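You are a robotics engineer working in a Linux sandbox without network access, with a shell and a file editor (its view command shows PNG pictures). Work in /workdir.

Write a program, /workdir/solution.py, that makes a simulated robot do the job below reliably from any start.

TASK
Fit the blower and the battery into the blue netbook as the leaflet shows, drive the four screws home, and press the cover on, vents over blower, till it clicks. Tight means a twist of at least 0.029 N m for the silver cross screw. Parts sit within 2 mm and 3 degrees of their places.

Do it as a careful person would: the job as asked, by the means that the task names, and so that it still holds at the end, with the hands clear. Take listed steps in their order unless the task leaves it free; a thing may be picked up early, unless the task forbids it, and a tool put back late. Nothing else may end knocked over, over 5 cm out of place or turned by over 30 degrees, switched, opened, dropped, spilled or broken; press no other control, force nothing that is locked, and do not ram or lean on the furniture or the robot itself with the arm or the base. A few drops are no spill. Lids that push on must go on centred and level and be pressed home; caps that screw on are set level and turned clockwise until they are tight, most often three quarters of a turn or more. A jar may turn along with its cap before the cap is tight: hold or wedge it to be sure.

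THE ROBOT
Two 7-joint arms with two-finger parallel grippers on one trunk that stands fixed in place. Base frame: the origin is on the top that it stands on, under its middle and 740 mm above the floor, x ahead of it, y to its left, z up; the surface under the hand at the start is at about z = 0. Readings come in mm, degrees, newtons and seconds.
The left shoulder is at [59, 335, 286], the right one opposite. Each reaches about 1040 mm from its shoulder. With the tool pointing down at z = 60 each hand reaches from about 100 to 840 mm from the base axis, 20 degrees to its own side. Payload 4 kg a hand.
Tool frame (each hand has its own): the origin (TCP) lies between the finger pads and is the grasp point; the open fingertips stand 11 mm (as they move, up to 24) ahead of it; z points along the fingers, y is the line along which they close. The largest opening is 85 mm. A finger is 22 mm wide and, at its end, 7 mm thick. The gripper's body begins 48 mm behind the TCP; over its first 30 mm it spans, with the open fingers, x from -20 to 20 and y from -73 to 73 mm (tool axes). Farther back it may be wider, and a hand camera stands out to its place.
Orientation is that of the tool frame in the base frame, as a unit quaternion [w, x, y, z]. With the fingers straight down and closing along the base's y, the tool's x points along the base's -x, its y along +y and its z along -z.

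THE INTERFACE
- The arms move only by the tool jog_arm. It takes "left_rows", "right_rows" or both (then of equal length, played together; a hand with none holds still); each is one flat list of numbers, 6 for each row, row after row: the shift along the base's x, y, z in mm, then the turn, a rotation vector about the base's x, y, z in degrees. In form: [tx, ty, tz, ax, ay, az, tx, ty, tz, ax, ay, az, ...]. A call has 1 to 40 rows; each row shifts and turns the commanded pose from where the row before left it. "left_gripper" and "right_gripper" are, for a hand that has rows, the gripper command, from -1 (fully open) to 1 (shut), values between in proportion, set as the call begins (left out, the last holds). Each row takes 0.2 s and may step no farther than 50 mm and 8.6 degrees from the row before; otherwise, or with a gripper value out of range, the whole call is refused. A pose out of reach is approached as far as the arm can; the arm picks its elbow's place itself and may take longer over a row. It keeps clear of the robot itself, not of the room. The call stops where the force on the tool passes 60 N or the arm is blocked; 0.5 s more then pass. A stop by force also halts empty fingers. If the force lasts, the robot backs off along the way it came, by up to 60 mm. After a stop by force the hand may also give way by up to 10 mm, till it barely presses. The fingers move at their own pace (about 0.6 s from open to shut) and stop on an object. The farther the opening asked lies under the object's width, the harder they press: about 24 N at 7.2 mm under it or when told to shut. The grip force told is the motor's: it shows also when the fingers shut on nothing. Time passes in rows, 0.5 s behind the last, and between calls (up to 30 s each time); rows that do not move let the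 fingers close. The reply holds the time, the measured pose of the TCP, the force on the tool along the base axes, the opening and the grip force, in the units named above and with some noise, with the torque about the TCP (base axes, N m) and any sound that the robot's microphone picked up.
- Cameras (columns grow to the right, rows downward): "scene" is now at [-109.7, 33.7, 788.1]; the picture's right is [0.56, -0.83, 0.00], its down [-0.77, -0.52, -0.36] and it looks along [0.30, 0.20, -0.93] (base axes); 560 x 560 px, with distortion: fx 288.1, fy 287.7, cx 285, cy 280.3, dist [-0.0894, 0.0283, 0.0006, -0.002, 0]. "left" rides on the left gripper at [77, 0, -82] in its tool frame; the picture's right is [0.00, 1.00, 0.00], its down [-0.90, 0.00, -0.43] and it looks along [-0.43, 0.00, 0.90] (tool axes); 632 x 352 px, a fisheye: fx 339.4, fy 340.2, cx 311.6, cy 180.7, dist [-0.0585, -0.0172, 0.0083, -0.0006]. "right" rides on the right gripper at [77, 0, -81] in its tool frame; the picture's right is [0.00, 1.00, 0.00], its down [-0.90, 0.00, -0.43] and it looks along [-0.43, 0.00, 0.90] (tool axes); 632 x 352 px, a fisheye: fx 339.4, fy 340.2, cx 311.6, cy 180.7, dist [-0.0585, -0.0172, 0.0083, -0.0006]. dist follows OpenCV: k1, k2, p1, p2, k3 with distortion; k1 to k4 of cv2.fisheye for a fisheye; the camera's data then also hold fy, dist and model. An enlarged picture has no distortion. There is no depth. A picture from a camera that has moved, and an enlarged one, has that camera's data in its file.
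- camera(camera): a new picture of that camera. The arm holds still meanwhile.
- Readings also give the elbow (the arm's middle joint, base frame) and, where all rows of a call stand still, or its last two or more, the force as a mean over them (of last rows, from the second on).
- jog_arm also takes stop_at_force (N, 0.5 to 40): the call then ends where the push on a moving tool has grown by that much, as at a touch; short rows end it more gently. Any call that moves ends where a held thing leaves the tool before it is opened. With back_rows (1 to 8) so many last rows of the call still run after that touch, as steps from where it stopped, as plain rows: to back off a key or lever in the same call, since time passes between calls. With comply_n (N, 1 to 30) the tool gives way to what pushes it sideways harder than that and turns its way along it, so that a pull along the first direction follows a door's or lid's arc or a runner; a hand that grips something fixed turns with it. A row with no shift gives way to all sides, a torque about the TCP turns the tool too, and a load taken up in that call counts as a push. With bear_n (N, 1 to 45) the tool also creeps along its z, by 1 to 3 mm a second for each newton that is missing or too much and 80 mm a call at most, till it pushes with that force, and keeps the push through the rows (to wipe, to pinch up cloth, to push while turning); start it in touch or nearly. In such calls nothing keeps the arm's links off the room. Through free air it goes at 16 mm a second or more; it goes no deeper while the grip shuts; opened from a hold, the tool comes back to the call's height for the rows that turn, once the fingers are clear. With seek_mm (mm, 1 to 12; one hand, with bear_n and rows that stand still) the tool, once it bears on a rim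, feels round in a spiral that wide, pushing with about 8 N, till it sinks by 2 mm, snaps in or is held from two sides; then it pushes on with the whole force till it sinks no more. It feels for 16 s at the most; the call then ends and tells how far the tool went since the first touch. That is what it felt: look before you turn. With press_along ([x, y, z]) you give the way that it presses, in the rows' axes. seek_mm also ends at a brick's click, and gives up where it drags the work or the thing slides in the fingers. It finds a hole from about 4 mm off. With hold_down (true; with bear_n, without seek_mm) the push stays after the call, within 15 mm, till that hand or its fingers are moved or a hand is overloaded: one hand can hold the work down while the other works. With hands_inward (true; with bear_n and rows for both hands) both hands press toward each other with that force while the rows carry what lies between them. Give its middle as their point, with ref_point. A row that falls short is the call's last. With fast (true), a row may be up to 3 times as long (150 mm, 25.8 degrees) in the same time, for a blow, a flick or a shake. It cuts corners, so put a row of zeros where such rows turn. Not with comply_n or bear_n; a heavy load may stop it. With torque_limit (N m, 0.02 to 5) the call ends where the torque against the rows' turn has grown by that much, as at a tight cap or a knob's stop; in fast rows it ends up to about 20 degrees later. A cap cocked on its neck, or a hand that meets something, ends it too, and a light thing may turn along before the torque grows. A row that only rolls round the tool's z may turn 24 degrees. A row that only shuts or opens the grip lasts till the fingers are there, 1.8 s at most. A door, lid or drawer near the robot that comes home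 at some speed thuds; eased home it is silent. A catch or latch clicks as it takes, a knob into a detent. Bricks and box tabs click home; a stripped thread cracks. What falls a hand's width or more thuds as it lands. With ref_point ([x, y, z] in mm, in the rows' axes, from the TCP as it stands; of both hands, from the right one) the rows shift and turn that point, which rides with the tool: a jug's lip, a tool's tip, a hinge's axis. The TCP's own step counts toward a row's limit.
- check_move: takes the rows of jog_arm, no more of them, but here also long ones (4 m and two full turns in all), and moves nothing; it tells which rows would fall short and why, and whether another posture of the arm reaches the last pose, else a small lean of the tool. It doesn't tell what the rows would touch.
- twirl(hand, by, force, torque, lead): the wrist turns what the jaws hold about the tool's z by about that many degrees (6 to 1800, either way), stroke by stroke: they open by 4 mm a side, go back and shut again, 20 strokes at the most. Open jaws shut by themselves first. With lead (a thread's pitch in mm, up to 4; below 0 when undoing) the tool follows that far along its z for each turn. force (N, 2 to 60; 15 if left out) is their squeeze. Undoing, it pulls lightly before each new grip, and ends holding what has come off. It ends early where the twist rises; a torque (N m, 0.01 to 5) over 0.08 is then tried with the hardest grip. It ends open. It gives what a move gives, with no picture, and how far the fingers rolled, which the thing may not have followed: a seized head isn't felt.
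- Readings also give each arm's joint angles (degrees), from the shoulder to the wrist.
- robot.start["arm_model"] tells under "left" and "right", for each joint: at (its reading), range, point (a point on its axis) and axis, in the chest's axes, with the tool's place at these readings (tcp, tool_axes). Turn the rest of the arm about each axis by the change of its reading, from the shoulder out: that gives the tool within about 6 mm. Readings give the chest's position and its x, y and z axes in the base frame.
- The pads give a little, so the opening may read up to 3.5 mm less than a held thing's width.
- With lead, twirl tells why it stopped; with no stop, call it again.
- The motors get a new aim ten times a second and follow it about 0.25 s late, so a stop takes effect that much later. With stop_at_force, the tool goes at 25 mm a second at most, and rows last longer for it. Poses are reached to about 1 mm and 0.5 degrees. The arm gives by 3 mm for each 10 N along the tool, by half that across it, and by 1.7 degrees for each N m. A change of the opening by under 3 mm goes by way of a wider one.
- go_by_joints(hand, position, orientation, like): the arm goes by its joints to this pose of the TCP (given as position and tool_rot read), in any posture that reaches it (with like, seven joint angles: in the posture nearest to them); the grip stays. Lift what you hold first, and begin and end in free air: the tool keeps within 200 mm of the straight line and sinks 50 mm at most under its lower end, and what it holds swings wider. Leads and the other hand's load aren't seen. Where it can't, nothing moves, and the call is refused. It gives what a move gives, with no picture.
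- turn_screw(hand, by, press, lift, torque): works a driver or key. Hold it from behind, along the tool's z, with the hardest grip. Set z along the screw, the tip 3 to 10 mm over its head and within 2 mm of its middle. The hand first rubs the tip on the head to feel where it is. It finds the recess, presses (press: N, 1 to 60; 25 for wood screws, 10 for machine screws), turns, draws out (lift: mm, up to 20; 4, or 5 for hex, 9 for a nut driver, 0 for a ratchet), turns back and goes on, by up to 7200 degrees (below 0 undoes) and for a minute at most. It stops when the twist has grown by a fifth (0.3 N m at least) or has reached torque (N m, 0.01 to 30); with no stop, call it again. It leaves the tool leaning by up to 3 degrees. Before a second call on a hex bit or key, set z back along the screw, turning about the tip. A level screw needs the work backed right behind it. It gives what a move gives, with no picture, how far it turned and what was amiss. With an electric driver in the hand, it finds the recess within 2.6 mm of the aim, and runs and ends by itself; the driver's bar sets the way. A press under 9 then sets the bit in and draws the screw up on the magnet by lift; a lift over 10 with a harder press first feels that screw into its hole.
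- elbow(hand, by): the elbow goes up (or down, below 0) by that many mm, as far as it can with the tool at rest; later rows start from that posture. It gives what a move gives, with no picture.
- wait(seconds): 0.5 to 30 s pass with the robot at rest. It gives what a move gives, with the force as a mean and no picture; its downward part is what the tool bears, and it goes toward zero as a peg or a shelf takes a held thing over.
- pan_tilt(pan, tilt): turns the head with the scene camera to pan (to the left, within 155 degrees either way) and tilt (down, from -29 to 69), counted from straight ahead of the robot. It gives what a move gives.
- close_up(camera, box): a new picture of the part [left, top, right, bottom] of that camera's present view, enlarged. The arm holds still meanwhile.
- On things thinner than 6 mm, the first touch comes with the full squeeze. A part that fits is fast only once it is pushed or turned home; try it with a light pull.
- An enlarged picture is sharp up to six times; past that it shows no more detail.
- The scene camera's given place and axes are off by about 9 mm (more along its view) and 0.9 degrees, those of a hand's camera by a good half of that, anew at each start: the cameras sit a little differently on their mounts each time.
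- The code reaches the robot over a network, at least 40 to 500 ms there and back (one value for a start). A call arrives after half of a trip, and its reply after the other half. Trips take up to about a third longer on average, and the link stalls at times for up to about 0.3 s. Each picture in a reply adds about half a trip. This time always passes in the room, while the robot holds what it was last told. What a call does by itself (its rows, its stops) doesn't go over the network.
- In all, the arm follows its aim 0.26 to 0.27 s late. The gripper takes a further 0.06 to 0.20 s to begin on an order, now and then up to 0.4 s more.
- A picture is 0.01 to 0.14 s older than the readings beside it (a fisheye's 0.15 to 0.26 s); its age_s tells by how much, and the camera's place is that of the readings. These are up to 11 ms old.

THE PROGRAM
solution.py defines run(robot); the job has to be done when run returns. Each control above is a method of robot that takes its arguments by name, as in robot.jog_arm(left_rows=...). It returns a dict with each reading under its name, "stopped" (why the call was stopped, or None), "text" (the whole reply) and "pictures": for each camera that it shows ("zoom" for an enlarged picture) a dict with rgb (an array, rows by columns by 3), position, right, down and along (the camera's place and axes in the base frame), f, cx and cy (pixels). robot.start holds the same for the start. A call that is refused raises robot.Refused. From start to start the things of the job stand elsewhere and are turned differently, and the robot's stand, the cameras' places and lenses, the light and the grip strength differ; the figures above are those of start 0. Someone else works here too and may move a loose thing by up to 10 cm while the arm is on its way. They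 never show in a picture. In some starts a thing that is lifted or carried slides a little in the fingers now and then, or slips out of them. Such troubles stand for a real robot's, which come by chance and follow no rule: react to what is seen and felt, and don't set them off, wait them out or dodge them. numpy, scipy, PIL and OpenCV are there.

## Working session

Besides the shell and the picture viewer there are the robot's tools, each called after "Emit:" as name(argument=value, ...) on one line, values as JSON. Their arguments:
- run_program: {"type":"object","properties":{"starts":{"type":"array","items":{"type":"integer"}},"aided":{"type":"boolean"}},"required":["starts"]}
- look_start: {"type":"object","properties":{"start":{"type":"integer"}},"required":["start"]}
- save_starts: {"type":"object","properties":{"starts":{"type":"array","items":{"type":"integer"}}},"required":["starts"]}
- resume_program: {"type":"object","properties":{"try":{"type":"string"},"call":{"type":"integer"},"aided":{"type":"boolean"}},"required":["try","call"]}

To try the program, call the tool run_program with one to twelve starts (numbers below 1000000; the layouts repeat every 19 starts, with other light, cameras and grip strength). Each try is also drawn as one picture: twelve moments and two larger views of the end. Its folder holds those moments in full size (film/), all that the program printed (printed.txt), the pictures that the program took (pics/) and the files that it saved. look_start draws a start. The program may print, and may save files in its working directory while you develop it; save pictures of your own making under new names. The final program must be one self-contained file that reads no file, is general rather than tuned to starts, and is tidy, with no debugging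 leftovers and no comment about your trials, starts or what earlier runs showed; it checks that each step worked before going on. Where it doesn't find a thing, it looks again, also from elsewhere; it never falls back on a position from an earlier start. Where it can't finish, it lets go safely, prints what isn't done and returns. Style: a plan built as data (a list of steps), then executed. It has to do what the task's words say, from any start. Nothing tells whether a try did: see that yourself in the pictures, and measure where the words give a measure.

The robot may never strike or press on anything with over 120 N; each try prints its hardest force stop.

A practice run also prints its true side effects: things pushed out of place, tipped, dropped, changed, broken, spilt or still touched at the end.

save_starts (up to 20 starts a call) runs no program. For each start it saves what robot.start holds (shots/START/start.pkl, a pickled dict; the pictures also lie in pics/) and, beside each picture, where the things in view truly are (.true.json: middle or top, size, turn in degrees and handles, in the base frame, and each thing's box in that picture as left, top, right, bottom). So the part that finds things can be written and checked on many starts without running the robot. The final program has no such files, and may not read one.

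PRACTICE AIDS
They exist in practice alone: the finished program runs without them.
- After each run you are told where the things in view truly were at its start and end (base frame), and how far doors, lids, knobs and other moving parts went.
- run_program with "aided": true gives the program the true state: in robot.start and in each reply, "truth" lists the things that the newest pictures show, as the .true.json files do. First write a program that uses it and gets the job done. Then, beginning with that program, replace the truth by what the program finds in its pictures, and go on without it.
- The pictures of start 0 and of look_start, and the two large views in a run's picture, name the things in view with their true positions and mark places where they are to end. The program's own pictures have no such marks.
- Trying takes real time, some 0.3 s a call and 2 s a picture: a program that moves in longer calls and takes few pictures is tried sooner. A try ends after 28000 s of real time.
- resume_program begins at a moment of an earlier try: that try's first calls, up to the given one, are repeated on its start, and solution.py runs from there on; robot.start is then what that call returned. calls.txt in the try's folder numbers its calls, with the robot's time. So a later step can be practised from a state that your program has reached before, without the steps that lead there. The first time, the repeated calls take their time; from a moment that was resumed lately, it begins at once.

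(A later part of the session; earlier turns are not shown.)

```bash
cd /workdir; cat src/f_motion.py src/g_things.py
```

```text
# ---------------------------------------------------------------- cameras and hands

class Stuck(Trouble):
    """The robot has refused a call."""


class OutOfReach(Trouble):
    """No posture of the arm does what is asked."""


class Link:
    """The robot with its newest readings."""

    def __init__(self, robot):
        self.robot, self.now, self.heard = robot, robot.start, ""

    def call(self, control, **arguments):
        plain = {name: value.ravel().tolist() if isinstance(value, (np.ndarray, np.generic)) and np.ndim(value)
                 else value for name, value in arguments.items()}
        try:
            reply = getattr(self.robot, control)(**plain)
        except self.robot.Refused as refusal:
            raise Stuck(f"{control} was refused: {refusal}") from None
        if "left_position" in reply:
            self.now = reply
        self.heard += " ".join(line for line in reply["text"].splitlines() if "heard" in line)
        return reply


class Camera:
    """Takes enlarged pictures of chosen places and marks where the robot hides the view."""

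    def __init__(self, link, name, hands):
        self.link, self.name, self.hands = link, name, hands
        self.lens, self.mount = link.robot.start["pictures"][name], np.zeros(6)
        self.carrier, self.aim = None, np.eye(4)

    def look(self, point, radius, at_load=False):
        """A picture of everything within `radius` of the point, or None if the camera doesn't face it."""
        lens, (rows, columns) = self.lens, self.lens["rgb"].shape[:2]
        x, y, z = apply(inverse(self.carrier @ frame(self.mount[:3], self.mount[3:]) @ self.aim), point)
        bearing, width = np.arctan2(np.hypot(x, y), z), np.arctan2(radius, length(np.array([x, y, z])))
        angles = np.clip([bearing, bearing + width, bearing - width], -1.2, 1.2)
        spread = angles if lens["model"] == "fisheye" else np.tan(np.clip(angles, -1, 1))
        spread = lens["f"] * spread * (1 + lens["dist"][0] * spread ** 2 + lens["dist"][1] * spread ** 4)
        column, row = np.array([lens["cx"], lens["cy"]]) + spread[0] * unit(np.array([x, y]))
        wide = max((spread[1] - spread[2]) / 2, columns / 12)
        if not (-wide / 2 < column < columns + wide / 2 and -wide / 2 < row < rows + wide / 2):
            return None
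        wide = min(wide, columns / 2 - 2)
        column, row = np.clip(column, wide, columns - 1 - wide), np.clip(row, 10, rows - 11)
        high = min(wide, row, rows - 1 - row)
        reply = self.link.call("close_up", camera=self.name,
                               box=np.round([column - wide, row - high, column + wide, row + high]).astype(int))
        view = View(reply["pictures"]["zoom"], self.carrier, self.mount)
        self.mark_robot(view, at_load)
        return view

    def mark_robot(self, view, at_load):
        directions = unit(corners(*[(-1, 0, 1)] * 3)) * 1.12
        for block in TRUNK[:5]:
            view.hide(block.corners())
        for low, high in itertools.pairwise(np.linspace(-1, 1, 9) * TRUNK[5].half[2]):
            view.hide(apply(TRUNK[5].pose, corners((-22, 22), (-22, 22), (low, high))))
        for hand in self.hands.values():
            for centre, radius in zip(*hand.body(with_hand=hand.side != self.name)):
                view.hide(centre + (radius + 4) * directions)
            if hand.side == self.name:
                for block in hand_outline(hand.opening):
                    view.hide(apply(hand.pose, block))
            if len(hand.load) and not at_load:
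                view.hide(apply(hand.pose, np.vstack([ball[:3] + 1.4 * ball[3] * directions for ball in hand.load])))


class Head(Camera):
    def face(self, pan, tilt):
        self.link.call("pan_tilt", pan=pan, tilt=tilt)
        picture = self.link.call("camera", camera="scene")["pictures"]["scene"]
        self.carrier = frame(picture["position"])
        self.carrier[:3, :3] = axes_of(picture)


Stance = namedtuple("Stance", "pose posture score")
SWIVELS = (0, -25, 25, -50, 50)
UNFIT, NO_LOAD = -1000.0, np.zeros((0, 4))
DETOURS = np.array([[15, 0, 0, 0, 0, 0, 0], [0, 10, 0, -20, 0, 10, 0], [0, 0, 20, 0, 0, 0, 0], [0, 0, 0, 0, 0, 0, 50]])


class Hand(Camera):
    """An arm, its gripper and its camera. `room` maps names to the boxes that it must keep clear of."""

    def __init__(self, link, side, hands, room):
        super().__init__(link, side, hands)
        self.side, self.room, self.calibrated = side, room, False
        self.linkage = Linkage(link.now["arm_model"][side], np.array(link.now["chest position"]))
        self.eye = frame(apply(inverse(self.pose), self.lens["position"]))
        self.aim[:3, :3] = self.pose[:3, :3].T @ axes_of(self.lens)
        self.load, self.still, self.trail = NO_LOAD, False, []

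    def reading(self, name):
        return np.array(self.link.now[f"{self.side}_{name}"], float)

    @property
    def pose(self):
        pose = frame(self.reading("position"))
        pose[:3, :3] = Rotation.from_quat(np.roll(self.reading("tool_rot"), -1)).as_matrix()
        return pose

    @property
    def posture(self):
        return self.reading("joint angles")

    @property
    def opening(self):
        return float(self.reading("opening"))

    def look(self, point, radius, at_load=False):
        if not self.still:
            self.command("wait", seconds=0.5)
        self.carrier, self.still = self.pose @ self.eye, True
        return super().look(point, radius, at_load)

    def body(self, with_hand=True, parked=False):
        (centres,), radii = self.linkage.balls([*PARKED, 0] if parked else self.posture, hand_balls(self.opening))
        post, post_radii = self.linkage.post()
        count = len(radii) if with_hand else 10
        return np.vstack([post, centres[:count]]), np.r_[post_radii, radii[:count]]

    # -- planning

    def clearance(self, postures, opening, load=NO_LOAD, touching=(), alone=False):
        """The least gap to anything in each posture.

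        The fingers' ends and the load may meet `touching`. If `alone`, the other arm counts as parked.
        """
        own = hand_balls(opening)
        centres, radii = self.linkage.balls(postures, np.vstack([own, load]))
        rest = np.r_[:10, 10 + FINGER_BALLS:10 + len(own)]
        gaps = [ball_gaps(centres[:, 7:], radii[7:], *self.linkage.post()),
                ball_gaps(centres[:, 10:], radii[10:], centres[:, None, :3], radii[:3])]
        gaps += [ball_gaps(centres, radii, *hand.body(parked=alone)) - 20
                 for hand in self.hands.values() if hand is not self]
        for name, blocks in self.room.items():
            tested = rest if name in touching else slice(None)
            gaps += [(block.distance(centres[:, tested]) - radii[tested]).min(1) for block in blocks]
        return np.min(gaps, 0)

    def stances(self, poses, opening, load=NO_LOAD, touching=(), rise=0.0, stroke=0, spindle=DOWN, near=None):
        """For each pose, the best posture and how good it is, there and `rise` higher.

        The tool must be able to turn clockwise by `stroke` about `spindle`, which is a pose in its own axes.
        The elbow swings to either side in such strokes.
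        """
        poses = np.reshape(poses, (-1, 4, 4))
        best = [Stance(pose, None, UNFIT) for pose in poses]
        trials = [(lift, 0, 0) for lift in {0.0, rise}]
        trials += [(0, roll, swing) for roll in np.linspace(0, stroke, 5) for swing in (0, 40, -40) if stroke]
        for swivel in SWIVELS[:1] if stroke else SWIVELS:
            postures, spare = self.linkage.solve(poses, swivel)
            alive = np.flatnonzero([room > 2 and stance.score < 30 for room, stance in zip(spare, best)])
            gap = np.full(len(poses), 25.0)
            for lift, roll, swing in trials:
                if len(alive):
                    turned = flat(z=lift) @ poses[alive] @ spindle @ flat(yaw=-roll) @ inverse(spindle)
                    tried, room = self.linkage.solve(turned, swivel + swing)
                    if not swing:
                        wrapped = np.abs(postures[alive, 6] + roll * self.linkage.signs[6] - tried[:, 6]) > 120
                        spare[alive] = np.minimum(spare[alive], room - 4 * bool(stroke) - 99 * wrapped)
                    gap[alive] = np.minimum(gap[alive], self.clearance(tried, opening, load, touching, True))
                    alive = alive[(spare[alive] > 2) & (gap[alive] > -3)]
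            way = np.abs(postures - (self.posture if near is None else near)).max(1)
            scores = gap + 2 * np.minimum(gap - 6, 0) + np.minimum(spare, 12) - 0.08 * abs(swivel) - 0.02 * way
            for i in alive:
                if scores[i] > best[i].score:
                    best[i] = Stance(poses[i], postures[i], scores[i])
        return best

    def stance(self, poses, opening, costs=0.0, **demands):
        """The best of these poses after their costs."""
        options = self.stances(poses, opening, **demands)
        scores = np.array([option.score for option in options]) - costs
        return options[scores.argmax()]._replace(score=scores.max())

    def route(self, start, goal):
        """Postures that lead from `start` to `goal` clear of everything, as low as that can be done, or None."""
        rng = np.random.default_rng(0)
        ends = self.linkage.forward([start, goal])[2][:, :3, 3]
        end_gaps = self.clearance([start, goal], self.opening, self.load)

        def margin(path):
            """By how much the path keeps the gap that is wanted: 20 mm, less near an end that has less."""
            steps = np.vstack([np.linspace(a, b, int(np.abs(b - a).max() / 1.5) + 2) for a, b in itertools.pairwise(path)])
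            ways = length(self.linkage.forward(steps)[2][:, None, :3, 3] - ends)
            wanted = np.minimum((end_gaps - 2 + 0.15 * ways).min(1), 20)
            gaps = self.clearance(steps, self.opening, self.load)
            return (gaps - wanted).min(), (gaps - np.minimum(wanted, 4)).min()

        def paths():
            """Ways over the top at rising heights, with detours once the straight ones are 100 mm higher."""
            heights = (0, 25, 50, 85, 130, 180, 250, 350, 450)
            tops = {height: [self.linkage.raised(end, ends[:, 2].min() + height) for end in (start, goal)] for height in heights}
            tries = [(height + 100 * (count > 0) + 6 * count, height, count) for height in heights for count in range(25)]
            for _, height, count in sorted(tries):
                up, down = tops[height]
                yield [start, up, *[(up + down) / 2 + rng.normal(size=4) @ DETOURS] * (count > 0), down, goal]

        best, most = None, -np.inf
        for path in filter(self.linkage.allows, paths()):
            spare, safety = margin(path)
            if spare >= 0:
                return path
            if spare > most and safety > -4:
                best, most = path, spare
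        return best

    # -- moving

    def command(self, control, **arguments):
        self.still = False
        reply = self.link.call(control, **arguments)
        if len(self.load) and ("left the tool" in reply["text"] or self.opening < 2.5):
            self.load = NO_LOAD
            raise Trouble("the held thing slipped out of the fingers")
        return reply

    def hop(self, pose, posture, halvings=4):
        """Go by the joints. If the robot sees no way, go in two halves, or a short way along a straight line."""
        quaternion = np.roll(Rotation.from_matrix(pose[:3, :3]).as_quat(), 1)
        try:
            reply = self.command("go_by_joints", hand=self.side, position=pose[:3, 3], orientation=quaternion,
                                 like=np.array(posture, float))
        except Stuck:
            if np.abs(posture - self.posture).max() < 15 and length((pose - self.pose)[:3, 3]) < 70:
                return self.glide(pose)
            if not halvings:
                raise
            half = (posture + self.posture) / 2
            self.hop(self.linkage.forward(half)[2][0], half, halvings - 1)
            return self.hop(pose, posture, halvings - 1)
        if reply["stopped"] and length(self.pose[:3, 3] - pose[:3, 3]) > 3:
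            raise Trouble(f"the {self.side} arm was stopped: {reply['stopped']}")

    def glide(self, pose):
        way = np.r_[(pose - self.pose)[:3, 3], turn_of(pose @ inverse(self.pose))]
        count = min(40, int(max(length(way[:3]) / 8, length(way[3:]) / 4)) + 1)
        self.jog([way / count] * count)
        if length(self.pose[:3, 3] - pose[:3, 3]) > 6:
            raise Trouble(f"the {self.side} arm can't get to {np.round(pose[:3, 3])}")

    def follow(self, path):
        for a, b in itertools.pairwise(path):
            if np.abs(b - a).max() > 0.01:
                for posture in np.linspace(a, b, int(np.abs(b - a)[:6].max() / 45) + 2)[1:]:
                    yield posture

    def travel(self, stance):
        """Go to the stance. If there is no way from here, go back the way the arm came, and on from there."""
        for back in range(len(self.trail) + 1):
            retreat = [self.posture, *self.trail[::-1][:back]]
            path = self.route(retreat[-1], stance.posture)
            if path:
                break
        else:
            raise OutOfReach(f"the {self.side} arm has no free way")
        self.trail = (self.trail[:len(self.trail) - back] + path)[-10:]
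        *between, last = [*self.follow(retreat + path)] or [stance.posture]
        for posture in between:
            self.hop(self.linkage.forward(posture)[2][0], posture)
        self.hop(stance.pose, last)

    def nudge(self, pose):
        """A short and straight move that leaves the elbow where it is."""
        (posture,), _ = self.linkage.solve(pose, self.posture[2])
        self.hop(pose, posture)

    def approach(self, stance, rise):
        """Go to the place `rise` above the stance."""
        above = flat(z=rise) @ stance.pose
        self.travel(Stance(above, self.linkage.solve(above, stance.posture[2])[0][0], stance.score))

    def settle(self, pose, within=0.6):
        """Move to a pose close by, and aim off by a part of what is missed till it is reached."""
        aim = pose
        for tries in range(3):
            miss = (pose - self.pose)[:3, 3]
            if length(miss * (1, 1, 0.6)) < within and length(turn_of(inverse(pose) @ self.pose)) < within:
                return
            aim = flat(*np.clip(miss, -1, 1) / 2) @ aim if tries else pose
            self.nudge(aim)

    def jog(self, rows, **options):
        return self.command("jog_arm", **{self.side + "_rows": np.array(rows, float)}, **options)

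    def roll(self, angle, pose, first=(), **options):
        """After the `first` rows, turn the tool about the z axis of `pose`, which rides with it."""
        count = int(np.ceil(abs(angle) / 8.5))
        return self.jog([*first] + [[0, 0, 0, *(angle / count * pose[:3, 2])]] * count,
                        ref_point=(pose - self.pose)[:3, 3], **options)

    def lift(self, height):
        self.nudge(flat(z=height) @ self.pose)

    def touch(self, depth, force, step=1.0):
        """Go down by `depth` at most, till something is met. True if it was."""
        count = min(40, int(np.ceil(depth / step)))
        return bool(self.jog([[0, 0, -depth / count, 0, 0, 0]] * count, stop_at_force=force)["stopped"])

    def fingers(self, opening):
        if opening > 0:
            self.load = NO_LOAD
        self.jog([0] * 6, **{self.side + "_gripper": float(np.clip(1 - opening / 42.6, -1, 1))})

    def face(self, point, distance, slant=0, yaws=range(0, 360, 15), roll=None):
        """Bring the camera `distance` from the point, `slant` degrees from straight above it, with a free view.

        It looks past what the hand holds. `roll` is an angle wished for the last joint.
        """
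        line = apply(self.eye @ frame(turn=(0, -10, 0)), corners((0,), (0,), range(60, 260, 10)))
        aside = 22 * any(length(line - ball[:3]).min() < ball[3] + 8 for ball in self.load)
        poses, costs = [], []
        for farther, ahead, off, yaw in itertools.product((0, 50, 120), (10, 25)[:2 - bool(len(self.load))],
                                                          (0, -10, 12, 25), yaws):
            pose = flat(*point, yaw) @ DOWN @ frame(turn=(0, -slant - off, 0)) @ flat(z=-distance - farther)
            poses.append(pose @ frame(turn=(aside, ahead, 0)) @ inverse(self.eye))
            costs.append(0.1 * farther + 0.8 * abs(off))
        poses, costs = np.array(poses), np.array(costs)
        rays = np.linspace(point, (poses @ self.eye)[:, :3, 3], 16)[2:]
        blocks = [block for blocks in self.room.values() for block in blocks if block.distance(point) > 4]
        blocked = np.min([block.distance(rays) for block in blocks], (0, 1)) < 5
        costs += 25 * blocked
        if roll is not None:
            costs += 0.25 * np.abs(self.linkage.solve(poses, 0)[0][:, 6] - roll)
        for most in (5, 15, np.inf):
            tried = np.flatnonzero(costs <= costs.min() + most)
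            stance = self.stance(poses[tried], self.opening, costs[tried], load=self.load)
            if stance.score > 28 - costs.min() - most:
                break
        if stance.posture is None:
            raise OutOfReach(f"the {self.side} hand can't get a view of {np.round(point[:2])}")
        self.travel(stance)

    @property
    def parked(self):
        return np.abs(self.posture[:6] - PARKED).max() < 12

    def park(self):
        if not self.parked:
            posture = np.r_[PARKED, self.posture[6]]
            self.travel(Stance(self.linkage.forward(posture)[2][0], posture, 0))



# ---------------------------------------------------------------- the things of the job, and how they are held

SEATS = {"blower": flat(-85, 43.7, 10), "battery": flat(0, -50, 10), "cover": flat(0, 0, 19)}
MAT_SPANS = (-165, 165), (-115, 115), (-1, 2)
FLOOR, TAB_TOP = 10.0, 18.2
SCREW_SET, HEAD_SET, HEAD_HOME, RECESS = 15.0, 27.0, 22.0, 3.0
FLATS, EDGES, DRIVER_REST = 21.2, 22.85, 6.0

# Where the upright screw and screwdriver are in the axes of the lying ones.
SCREW_LAID, DRIVER_LAID = frame((-5.8, 0, 1.55), (0, 75, 0)), frame((-64, 0, 10.6), (0, 90, 0))


def hold(point, yaw, lean, width, by_corner=False):
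    """The tool's pose in a thing's axes: fingertips no lower than `point`, leaning about the closing line."""
    along = np.clip(lean, -9.5, 9.5) * by_corner
    lift = (11 - abs(along)) * np.sin(np.radians(abs(lean)))
    return flat(*point, yaw) @ DOWN @ frame((0, 0, -lift), (0, lean, 0)) @ frame((along, 0, -fingertips(width)))


class Holds(namedtuple("Holds", "cost width poses spare turned", defaults=(False, None))):
    """Tool poses that grip a thing across the same width and come to the same.

    `spare` ones only serve to shift it. `turned` is the shape in which it is then put down, and the tool's pose in that.
    """

    def serve(self, shifting):
        return self.spare or not self.turned if shifting else not self.spare


def holds_from_above(point, yaw, width, leans, most=-1, by_corner=False, cost=0):
    """Holds from both sides and at several leans. Those that lean more than `most` are spare."""
    return [Holds(cost + 0.4 * abs(lean), width, [hold(point, yaw + way, lean, width, by_corner)], abs(lean) > most)
            for lean in leans for way in (0, 180)]


def holds_all_round(height, lean, width, aside=0.0):
    return [hold((0, 0, height), yaw, lean, width, True) @ flat(aside) for yaw in range(0, 360, 15)]


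def cramped_holds(along, roll, aside):
    """Holds on the lying screwdriver from one side, drawn back so that the lower finger clears the table."""
    axis = flat(z=DRIVER_LAID[2, 3])
    moved = axis @ frame(turn=(roll, 0, 0)) @ flat(0, aside, 0.3 * abs(roll)) @ inverse(axis)
    return [holds._replace(poses=[moved @ holds.poses[0]])
            for holds in holds_from_above((along, 0, 1), 0, FLATS, (0,), cost=15 + 0.2 * abs(roll))]


def righting_hold(cost, width, pose, upright, laid):
    """A slanting hold on a lying thing, with which it can be stood up."""
    return Holds(cost, width, [pose], turned=(upright, inverse(laid) @ pose))


def finger_points(opening, inward=0.0):
    """Points on the ends of both fingers, in tool axes. The fingers are about to shut by `inward`."""
    zones = [(11, (0, 2, 4, 6.5), 0), *[(11, (0, 2.5, 5, 7.5), back) for back in range(2, 17, 2)], (11, (9, 12), 14),
             (11 + 1.5 * (inward > 2), -np.linspace(0, inward, 4), 0)]
    return np.vstack([corners(np.linspace(-half, half, 2 if 0 < back < 17 and outward[0] == 0 else 12), np.outer((-1, 1), opening / 2 + np.array(outward)).ravel(),
                              (fingertips(opening) - back,)) for half, outward, back in zones])


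def blade(yaw, lean, roll, opening):
    """A tool pose with the middle of one finger's lowest edge at the origin. The roll raises the other finger."""
    tool = flat(yaw=yaw) @ DOWN @ frame(turn=(roll, 0, 0)) @ frame(turn=(0, lean, 0))
    ends = apply(tool, corners((0, -11, 11), np.multiply((-1, 1), opening / 2 + 3.5), (fingertips(opening),)))
    return flat(*-ends[ends[:, 2].round(2).argmin()]) @ tool


# Tool poses, each with its cost, that push a thing along x. They are aimed at the point `at` in the thing's axes.
Pushers = namedtuple("Pushers", "at opening poses costs")


def screw_pushers(at):
    """The corner of one finger, which gets into narrow places."""
    options = corners(range(0, 360, 90), (0, 20, -20, 45, -45), (15, -15), (0, 2, -2, 4, -4))
    return Pushers(at, 70, np.array([flat(0, aside) @ blade(*turns, 70) for *turns, aside in options]),
                   np.abs(options) @ (0, 0.05, 0, 1.5))


class Shape:
    """A way in which a thing rests. `bodies` are the spans of boxes that fill it.

    To take it, the fingers open `room` wider than it and lift it by `rise`.
    """

    def __init__(self, model, bodies, holds=(), room=14.0, rise=30.0, fallen=False, pushers=None):
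        self.model, self.bodies, self.holds = model, bodies, sorted(holds, key=lambda holds: holds.cost)
        self.room, self.rise, self.fallen, self.pushers = room, rise, fallen, pushers

    def blocks(self, pose):
        return [box(pose, *spans) for spans in self.bodies]

    def balls(self, pose):
        """Balls that fill the shape at this pose."""
        balls = []
        for block in self.blocks(pose):
            radius = block.half.min()
            stations = [np.linspace(radius - half, half - radius, int((half - radius) / 11) + 2 - (half == radius))
                        for half in block.half]
            balls += [(*centre, radius) for centre in apply(block.pose, corners(*stations))]
        return np.array(balls)


SCREW_STANDS = Shape(
    SCREW, [((-3.5, 3.5), (-3.5, 3.5), (0, 12))],
    [Holds(0.4 * abs(lean), 7, holds_all_round(6, lean, 7)) for lean in range(-30, 31, 10)],
    room=8, rise=25, pushers=screw_pushers((0, 0, 0)))

SCREW_LIES = Shape(
    LYING_SCREW, [((-0.5, 6.5), (-3.5, 3.5), (0, 7)), ((-6, 0), (-2, 2), (0.3, 4.3))],
    [*[righting_hold(abs(lean - 55), 7, hold((2.3 + 0.35 * (55 - lean), 0, 0.3), 0, lean, 7, True), SCREW_STANDS, SCREW_LAID)
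       for lean in (55, 52, 58, 49)],
     *holds_from_above((3, 0, 0.3), 0, 7, (0, -25, 25, -45, 45), by_corner=True),
     *holds_from_above((0.5, 0, 0.3), 90, 12.4, (0, -25, 25, -45, 45), by_corner=True, cost=5),
     *[holds for way in (-1, 1) for holds in
       holds_from_above((3 + 8.5 * way, 0, 0.3), 0, 7, (0,), cost=3)
       + holds_from_above((1.5, 0, 0.3), 25 * way, 7, (0,), cost=4)
       + holds_from_above((0.5, 8.5 * way, 0.3), 90, 12.4, (0,), cost=8)]],
    room=8, rise=25, fallen=True, pushers=screw_pushers((3, 0, 0)))

SCREW_ON_ITS_HEAD = Shape(
    SCREW, SCREW_STANDS.bodies,
    [Holds(2 * height, width, holds_all_round(height, 0, width, 7.5), True, (SCREW_LIES, hold((3, 0, 0.3), 180, 55, 7, True)))
     for height, width in ((0.6, 7), (6.5, 5))],
    room=8, rise=25, fallen=True, pushers=SCREW_STANDS.pushers)

DRIVER_HOLD = hold((0, 0, 81.6), 0, 0, 21)
DRIVER_STANDS = Shape(
    DRIVER, [((-8, 8), (-8, 8), (34, 128)), ((-3, 3), (-3, 3), (0, 34))],
    [Holds(0, FLATS, holds_all_round(81.6, 0, 21))], rise=58)

DRIVER_LIES = Shape(
    LYING_DRIVER, [((-31, 67), (-10, 10), (0, 20)), ((-64, -31), (-3, 3), (7, 13))],
    [*[righting_hold(0.3 * abs(lean - 48), FLATS, hold((16, 0, 1), 0, lean, FLATS), DRIVER_STANDS, DRIVER_LAID)
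       for lean in (58, 48, 38, 25, 12, 0)],
     *holds_from_above((16, 0, 1), 0, FLATS, range(-30, 31, 15)),
     *[holds for way in corners((16, 45), (-20, -10, 0, 10, 20), (-3.5, 3.5)) for holds in cramped_holds(*way)]],
    room=10, rise=58, fallen=True,
    pushers=Pushers((25, 0, 0), 0, np.array([hold((0, 0, 0), yaw, 0, 0) for yaw in range(0, 360, 15)]), 0))


class Thing:
    """A thing on the table. `base` is the height that it is first looked for at, `home` where it was first taken from.

    `weight` is in newtons. A screw is `sure` once it has been seen from close by.
    """

    def __init__(self, name, shape, base=0.0, weight=0.0):
        self.name, self.shape, self.base, self.weight = name, shape, base, weight
        self.pose = self.seat = self.home = None
        self.sure, self.pushes = False, 0

    @property
    def model(self):
        return self.shape.model

    @property
    def middle(self):
        return apply(self.pose, (0, 0, self.model.level))

    @property
    def body(self):
        return self.shape.blocks(self.pose)[0]


def things_of_the_job():
    leans = range(-40, 41, 10)
    return [
        Thing("netbook", Shape(NETBOOK, [((-141, 141), (-96, 96), (0, 27))])),
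        Thing("blower", Shape(BLOWER, [((-36, 36), (-28, 28), (0, 9))],
                              holds_from_above((0, 19, 2.5), 90, 49, range(-40, 41, 8), 16)
                              + holds_from_above((0, 0.2, 2.5), 0, 55.5, range(-16, 17, 8)))),
        Thing("battery", Shape(BATTERY, [((-114, 114), (-26, 40), (0, 10))],
                               holds_from_above((0, 0, 1), 0, 52, leans, 20)
                               + [holds for u in (-28, 28) for holds in holds_from_above((u, 0, 1), 0, 52, (0, -20, 20), cost=8)]),
              base=12, weight=2),
        Thing("cover", Shape(COVER, [((-140, 140), (-95, 95), (0, 14))],
                             [holds for v in STRIPS for holds in holds_from_above((0, v, 6.8), 0, 10, leans, 20)]),
              base=16, weight=1),
        Thing("screwdriver's foot", Shape(FOOT, [((-30, 30), (-30, 30), (0, 6)), ((-11, 11), (-11, 11), (0, 39))])),
        Thing("screwdriver", DRIVER_STANDS, weight=0.6)]
```

```bash
cd /workdir; cat src/h_bench.py src/k_plan.py
```

```text
# ---------------------------------------------------------------- knowing where things are

WORK_LOW, WORK_HIGH = (-60, -620), (540, 950)
TILE = 65


class Bench:
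    """The robot at its table, and what it knows of the things there.

    `screws` are the loose ones; `heights` has the head's height for each hole with a screw in it.
    `leads` are searches, each with its place, that may turn up a missing screw.
    """

    def __init__(self, robot):
        self.link, self.hands = Link(robot), {}
        self.room = {"table": [box(flat(), (-2000, 2000), (-2000, 2000), (-100, 0))], "trunk": TRUNK}
        for side in ("right", "left"):
            self.hands[side] = Hand(self.link, side, self.hands, self.room)
        self.head = Head(self.link, "scene", self.hands)
        self.things = things_of_the_job()
        self.netbook, self.blower, self.battery, self.cover, self.foot, self.driver = self.things
        self.screws, self.heights, self.leads, self.no_screws, self.numbers = [], {}, [], [], itertools.count(1)
        self.overview, self.viewpoints = [], [(0, 0), (30, 20), (-30, -15)] * 3
        self.hand, self.looked = None, False
        self.driver_stowed, self.driver_yaw = True, 0.0

    def note(self, thing, pose, seat=None):
        """Remember where a thing is. `seat` is its pose in the netbook, once it is fitted there."""
        if thing is self.netbook:
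            pose = flat(*pose[:2, 3], 0, yaw_of(pose))
        if thing.name in self.room and apart(thing.pose, pose) > 20:
            self.vacate(thing)
        thing.pose, thing.seat = pose, seat
        self.room[thing.name] = thing.shape.blocks(pose)
        if thing is self.foot and self.driver_stowed:
            self.note(self.driver, flat(*pose[:2, 3], DRIVER_REST, self.driver_yaw))
        if thing is self.netbook:
            for part in self.things:
                if part.seat is not None:
                    self.note(part, pose @ part.seat, part.seat)

    def vacate(self, thing):
        """The thing has left its place. The stand that it may have lain on is still there."""
        if thing.base and thing.home is None:
            self.terrain.add(thing.body.corners())
        del self.room[thing.name]

    @property
    def terrain(self):
        return self.room["clutter"][0]

    def resting_things(self):
        return [thing for thing in self.things + self.screws if thing.name in self.room]

    def known_boxes(self):
        """Boxes round the things that are known, without the screws but with the netbook's mat."""
        return [box(self.netbook.pose, *MAT_SPANS)] + [
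            block for thing in self.things for block in self.room.get(thing.name, ())]

    def relief(self, points, without=()):
        """The height of what lies at these places."""
        local = apply(inverse(self.netbook.pose), points)[..., :2]
        tops = MAT_SPANS[2][1] * np.all(np.abs(local) < (MAT_SPANS[0][1], MAT_SPANS[1][1]), -1)
        for thing in self.resting_things():
            if thing not in without:
                own = apply(inverse(thing.pose), points)
                tops = np.maximum(tops, thing.model.heights(own) + (points - own)[..., 2])
        for index, hole in enumerate(HOLES):
            tops = np.where(length(local - hole) < 3, self.heights.get(index, SCREW_SET), tops)
        return tops

    def hole(self, index, height):
        """The middle of a standoff; once the battery is in, midway between that and the middle of its tab."""
        middle = apply(self.netbook.pose, (*HOLES[index], 0))
        if self.battery.seat is not None:
            middle = (middle + apply(self.battery.pose, (*TABS[index], 0))) / 2
        return flat(*middle[:2], height)

    # -- the two arms

    def park(self):
        """Both arms out of the way. One may have to wait for the other."""
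        for hand in self.hands.values():
            with contextlib.suppress(Trouble):
                hand.park()
        for hand in self.hands.values():
            hand.park()

    def parked(self):
        return all(hand.parked for hand in self.hands.values())

    def other(self, hand):
        return next(other for other in self.hands.values() if other is not hand)

    def use(self, hand):
        """Let this hand work, with the other one parked."""
        if len(self.other(hand).load):
            raise OutOfReach("the hand that holds something can't get there")
        self.other(hand).park()
        self.hand = hand
        if not hand.calibrated:
            self.calibrate(hand)

    def face(self, point, distance, slant=0):
        """Bring the working hand's camera to face the point, or else the other hand's."""
        try:
            self.use(self.hand)
            self.hand.face(point, distance, slant)
        except OutOfReach:
            self.use(self.other(self.hand))
            self.hand.face(point, distance, slant)

    def calibrate(self, hand):
        """Learn how the hand's camera sits on its mount, from views of the netbook with the wrist rolled."""
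        for _ in range(3):
            views, way = [], -1 if hand.posture[6] < 0 else 1
            for distance, slant, roll in ((200, 20, 120), (290, 0, 40), (190, 25, -40), (230, -15, -120)):
                hand.face(self.netbook.middle, distance, slant, roll=way * roll)
                if not views:
                    self.spot(self.netbook, [hand.look(self.netbook.middle, 290)], 130)
                views.append(self.hide_parts(hand.look(self.netbook.middle, 190)))
            middle = self.netbook.middle[:2]
            fits = [search(NETBOOK, [view], middle - 30, middle + 30, 0) for view in views]
            seen = [fit.pose if fit else self.netbook.pose for fit in fits]
            fit = measure(NETBOOK, views, self.netbook.pose, 6, (10, 10, 1, 0, 0, 5), mount=hand.mount, seen=seen)
            if fit.score > 0.7:
                hand.calibrated = True
                return self.note(self.netbook, fit.pose)
            hand.mount[:] = 0
        raise Trouble(f"the {hand.side} camera's pictures of the netbook don't agree")

    def calibrate_head(self):
        """Correct the head camera so that it sees the netbook where a hand has measured it."""
        views = [view for view in self.overview if view.mount is self.head.mount]
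        seen = search(NETBOOK, views, self.netbook.middle[:2] - 40, self.netbook.middle[:2] + 40, 0)
        if seen:
            self.head.mount[:3] += (self.netbook.pose - seen.pose)[:3, 3] @ self.head.carrier[:3, :3]
            measure(NETBOOK, views, self.netbook.pose, 6, np.zeros(6), mount=self.head.mount)

    # -- seeing the whole table

    def survey(self):
        """Pictures of the whole table: from the head, and from each hand where its arm hides the table.

        Each survey is taken from a little elsewhere than the last.
        """
        pan, slant = self.viewpoints.pop(0)
        self.park()
        self.head.face(pan, 69)
        views = [self.head.look((330, y, 0), 400) for y in (0, -620, 620)]
        self.overview = balanced(views + [self.head.look((x, y, 0), 150) for y in range(-560, 841, 280) for x in (85, 365)])
        if "walls" not in self.room:
            self.room.update(surroundings(self.overview, []))
        left_wall = self.room["walls"][1].corners()[:, 1].min()
        for side, y in (("left", np.clip(left_wall - 330, 300, 620)), ("right", -460)):
            hand = self.hands[side]
            hand.face((170, y, 0), 450, slant, yaws=(-15, 0, 15, 165, 180, 195))
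            self.overview += balanced(hand.look((130, y + dy, 0), radius) for dy, radius in ((0, 330), (-150, 160), (130, 160)))
            hand.park()

    def find_things(self):
        """Find the loose things and all obstacles in the survey's pictures."""
        for thing in self.things:
            if thing.seat is None and thing.shape is not DRIVER_STANDS and (thing.pose is None or thing.name in self.room):
                fit = self.seek(thing, self.overview, WORK_LOW, WORK_HIGH, thing.base)
                if fit and (thing.pose is None or apart(fit.pose, thing.pose) > 8):
                    self.note(thing, flat(*fit.pose[:2, 3], thing.base, yaw_of(fit.pose)))
        self.room.update(surroundings(self.overview, self.known_boxes()))
        for view in self.overview:
            if any(hand.calibrated and view.mount is hand.mount for hand in self.hands.values()):
                self.terrain.carve(view)
        for right, left in itertools.pairwise(np.linspace(WORK_LOW[1], WORK_HIGH[1], 5)):
            self.note_specks(self.overview, (WORK_LOW[0], right), (WORK_HIGH[0], left))

    def look_round(self):
        for hand in self.hands.values():
            with contextlib.suppress(Trouble):
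                hand.lift(70)
        self.survey()
        fit = search(NETBOOK, self.overview, WORK_LOW, WORK_HIGH, 0)
        if fit is None:
            raise Trouble("the netbook is not in sight")
        self.note(self.netbook, fit.pose)
        self.use(self.hands["right"])
        self.calibrate_head()
        self.find_things()
        for thing in self.things:
            if thing.pose is None:
                self.locate(self.foot if thing is self.driver else thing)
        self.looked = True

    # -- seeing one thing

    def seek(self, thing, views, low, high, base):
        if thing is self.driver:
            return fallen_driver(views, low, high, self.relief(apply(thing.pose, rect(0, 50, -3, 3) @ np.eye(2, 3)), [thing]).max())
        return search(thing.model, views, low, high, base)

    def spot(self, thing, views, margin):
        """Note the thing's pose if the views show it within `margin` of where it was, be it higher or lower."""
        middle, fits = thing.pose[:2, 3], []
        for base in [thing.pose[2, 3]] + [0, 10, 20] * (thing.name in SEATS):
            if not any(fit.score > 0.75 for fit in fits):
                fits += filter(None, [self.seek(thing, views, middle - margin, middle + margin, base)])
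        if fits:
            self.note(thing, max(fits, key=lambda fit: fit.score).pose, thing.seat)
        return bool(fits)

    def hide_parts(self, view):
        """Mark where the view shows things that lie in the netbook."""
        for part in (self.blower, self.battery):
            if part.name in self.room and self.netbook.body.distance(part.pose[:3, 3]) < 0:
                view.hide(part.body.corners())
        return view

    def track_netbook(self, view):
        """Refine the netbook's pose from a picture of a part of it. False if it isn't where it was."""
        fit = measure(NETBOOK, [self.hide_parts(view)], self.netbook.pose, 2, (0.7, 0.7, 0, 0, 0, 0.2))
        if fit.score > 0.6:
            self.note(self.netbook, fit.pose)
        return fit.score > 0.6

    def view_of(self, thing, margin, slant=0):
        """A picture from above of the thing and of `margin` round it."""
        radius = thing.model.radius + margin
        least, slant = (260, slant + 20) if thing is self.foot else (170, slant)
        self.face(thing.middle, np.clip(2 * radius - 50, least, 430), slant)
        view = self.hand.look(thing.middle, radius)
        self.terrain.carve(view)
        return view

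    def locate(self, thing):
        """Measure the thing from close by, looking farther afield if need be. Gives the picture.

        With something in the hand the arm stays low, and takes no survey.
        """
        for last_try, slant in ((False, 0), (False, 0), (False, 12), (True, -12)):
            if thing.pose is not None:
                before, view = thing.pose, self.view_of(thing, 25, slant)
                if self.spot(thing, [view], 25):
                    if apart(before, thing.pose) < 20:
                        return view
                    continue
                margin = 240 if thing is self.driver else 130
                if self.spot(thing, [self.view_of(thing, margin, slant)], margin):
                    continue
            if self.viewpoints and not (last_try or len(self.hand.load)):
                self.survey()
                self.find_things()
        raise Trouble(f"the {thing.name} is not in sight")

    def check_foot(self):
        """Measure the foot and see whether the screwdriver stands in it. Gives the picture."""
        view = self.locate(self.foot)
        neck = apply(self.foot.pose, corners((-3, 0, 3), (-3, 0, 3), range(31, 62, 2)))
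        if is_handle(view.sample(neck[None])[0]).mean() < 0.05:
            self.lose_driver(self.foot.pose)
            raise Trouble("the screwdriver is not in its foot")
        return view

    def lose_driver(self, pose):
        self.driver.shape, self.driver_stowed = DRIVER_LIES, False
        self.note(self.driver, flat(*pose[:2, 3]))

    # -- seeing screws

    def note_screw(self, shape, pose):
        """The loose screw at this pose, be it known or new."""
        screw = next((screw for screw in self.screws if apart(screw.pose, pose) < 7), None)
        if screw is None:
            screw = Thing(f"screw {next(self.numbers)}", shape)
            self.screws.append(screw)
        screw.shape = shape
        self.note(screw, pose)
        return screw

    def forget(self, screw):
        self.screws.remove(screw)
        self.room.pop(screw.name, None)

    def dismiss(self, screw):
        """What was taken for a screw is none, or is gone."""
        self.forget(screw)
        self.no_screws.append(screw.pose)

    def may_be_screw(self, pose):
        taken = self.no_screws + [self.hole(index, 0) for index in self.heights]
        return all(apart(pose, other) > 5 for other in taken)

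    def note_specks(self, views, low, high):
        for own in by_camera(views):
            for pose in (flat(*spot) for spot in specks(own, low, high, self.known_boxes())):
                if self.may_be_screw(pose) and all(apart(pose, screw.pose) > 18 for screw in self.screws):
                    self.note_screw(SCREW_STANDS, pose)

    def resting(self, view, pose, level):
        """Where a screw rests that shows at this pose, with its top `level` over that."""
        pixel, bases = view.pixels(apply(pose, (0, 0, level))), np.arange(0, 30, 0.2)
        tops = np.array([view.ground(pixel, base + level) for base in bases])
        best = np.argmin(10 * np.abs(self.relief(tops, self.screws) - bases) + np.abs(bases - pose[2, 3]))
        return flat(*tops[best, :2], bases[best], yaw_of(pose))

    def screws_in(self, view, place, radius):
        """The shapes and poses of the loose screws that the view shows within `radius` of a place."""
        heads = screw_heads([view], place, radius, place[2], 3 + radius // 4)
        seen = [(SCREW_LIES, pose) for pose in lying_screws(view, place, radius, place[2])]
        seen += [(SCREW_STANDS, head.pose) for head in heads if is_screw(head)]
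        seen += [(SCREW_ON_ITS_HEAD, head_down_screw(view, head)) for head in heads]
        found = []
        for shape, pose in seen:
            if pose is not None:
                pose = self.resting(view, pose, shape.model.level)
                if self.may_be_screw(pose) and all(apart(pose, other) > 6 for _, other in found):
                    found.append((shape, pose))
        return found

    def locate_screw(self, screw):
        """Measure a screw from close by, however it rests. Gives the picture."""
        for slant in (0, 15, -10):
            before, view = screw.pose, self.view_of(screw, 18, slant)
            seen = self.screws_in(view, screw.pose[:3, 3], 16)
            if seen:
                screw.shape, pose = min(seen, key=lambda entry: apart(entry[1], screw.pose))
                screw.sure = True
                self.note(screw, pose)
                if slant or abs(pose - before)[2, 3] < 4:
                    return view
        self.dismiss(screw)
        self.suspect(screw.pose, screw.sure)
        raise Trouble("a screw is not where it was")

    def scan(self, x, y):
        """Look for screws on a stretch of bare table, from a slant, which shows their shanks."""
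        self.face(np.array([x, y, 0]), 330, 30)
        views = balanced(self.hand.look((x + dx, y + dy, 0), 85) for dx, dy in corners((-65, 65), (-65, 65)))
        self.note_specks(views, (x - 150, y - 150), (x + 150, y + 150))

    def comb(self, x, y):
        """Look for screws from close by, whatever they lie on."""
        around = corners(*[np.arange(-30, 31, 10)] * 2, (0,)) + (x, y, 0)
        place = np.array([x, y, np.median(self.relief(around, self.screws))])
        self.face(place, 170)
        for shape, pose in self.screws_in(self.hand.look(place, 45), place, 42):
            self.note_screw(shape, pose)

    def suspect(self, pose, sure=True):
        """A screw is missing, perhaps near this pose. If it surely was there, that is the first place to search."""
        middle, *tiles = sorted(corners(*[(-TILE, 0, TILE)] * 2) + pose[:2, 3], key=lambda tile: length(tile - pose[:2, 3]))
        leads = [(self.comb, middle), (self.scan, middle), *[(self.comb, tile) for tile in tiles]]
        self.leads = leads + self.leads if sure else self.leads + leads[1:2]

    def plan_search(self):
        """Leads for the whole table, for the netbook and for the surroundings of each other thing."""
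        self.no_screws, middle = [], self.netbook.middle[:2]
        shift = np.random.default_rng(next(self.numbers)).uniform(-20, 20, 2)
        stretches = sorted(corners((90, 330), middle[1] + np.arange(-700, 300, 240)) + shift,
                           key=lambda spot: length(spot - (100, middle[1] - 280)))
        tiles = [apply(self.netbook.pose, corners(np.arange(-2.5, 3) * TILE, np.arange(-1.5, 2) * TILE, (0,))),
                 *[apply(thing.pose, corners(*[(-TILE / 2, TILE / 2)] * 2, (0,))) for thing in (self.foot, self.cover)],
                 apply(self.battery.home, corners(np.arange(-1.5, 2) * TILE, (-TILE / 2, TILE / 2), (0,)))]
        self.leads = [(self.scan, spot) for spot in stretches] + [(self.comb, tile[:2] + shift) for tile in np.vstack(tiles)]

    def leads_followed(self):
        return not self.leads or len(self.screws) + len(self.heights) >= len(HOLES)

    def follow_leads(self):
        while not self.leads_followed():
            look, (x, y) = self.leads.pop(0)
            with contextlib.suppress(OutOfReach):
                look(x, y)


# ---------------------------------------------------------------- the plan

# The first step that isn't done is always the next one, so a mishap leads back to the steps that mend it.
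Step = namedtuple("Step", "words done action tries")


def make_plan(fitter):
    def fitted(part):
        return lambda: part.seat is not None

    holes = range(len(HOLES))
    return [
        Step("raise the hand clear and empty it", lambda: not fitter.trouble, fitter.recover, 60),
        Step("look at the table", lambda: fitter.looked, fitter.look_round, 3),
        Step("pick up the fallen screwdriver", lambda: not fitter.driver.shape.fallen, fitter.retrieve_driver, 10),
        Step("look for a missing screw", fitter.leads_followed, fitter.follow_leads, 30),
        Step("stand stray screws on the table", lambda: not fitter.strays(), fitter.stand_stray, 30),
        Step("bring the netbook within reach", lambda: fitter.reachable, fitter.make_reachable, 3),
        Step("fit the blower", fitted(fitter.blower), partial(fitter.fit_part, fitter.blower), 10),
        Step("fit the battery", fitted(fitter.battery), partial(fitter.fit_part, fitter.battery), 10),
        Step("find the screws", lambda: fitter.screws or len(fitter.heights) == len(holes), fitter.plan_search, 3),
        *[Step(f"stand a screw in hole {index + 1}", partial(contains, fitter.heights, index),
               partial(fitter.set_screw, index), 12) for index in holes],
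        *[Step(f"drive the screw in hole {index + 1} home", partial(contains, fitter.tight, index),
               partial(fitter.drive_screw, index), 8) for index in holes],
        Step("put the screwdriver back", lambda: fitter.driver_stowed, fitter.stow_driver, 5),
        Step("lay the cover on", fitted(fitter.cover), fitter.lay_cover, 8),
        Step("press the cover till it clicks", lambda: fitter.pressed and fitter.clicked(), fitter.press_cover, 4),
        Step("take the hands away", fitter.parked, fitter.park, 4)]


def execute(plan, fitter):
    """Work till every step is done, or till trying leads nowhere. Gives what has last gone wrong in that case."""
    runs, failures_in_a_row, last = Counter(), 0, "a step had no effect"
    while step := next((step for step in plan if not step.done()), None):
        runs[step.words] += 1
        if runs[step.words] > step.tries or failures_in_a_row > 5:
            return last
        try:
            step.action()
            failures_in_a_row = 0
        except Exception as trouble:
            fitter.trouble = last = f"{step.words}: {trouble}"
            failures_in_a_row += 1
    return None


def run(robot):
    fitter = Fitter(robot)
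    plan = make_plan(fitter)
    trouble = execute(plan, fitter)
    if trouble is None:
        print("All steps are done.")
        return
    fitter.give_up()
    print(f"Stopped ({trouble}). Not done: " + "; ".join(step.words for step in plan if not step.done()) + ".")
```

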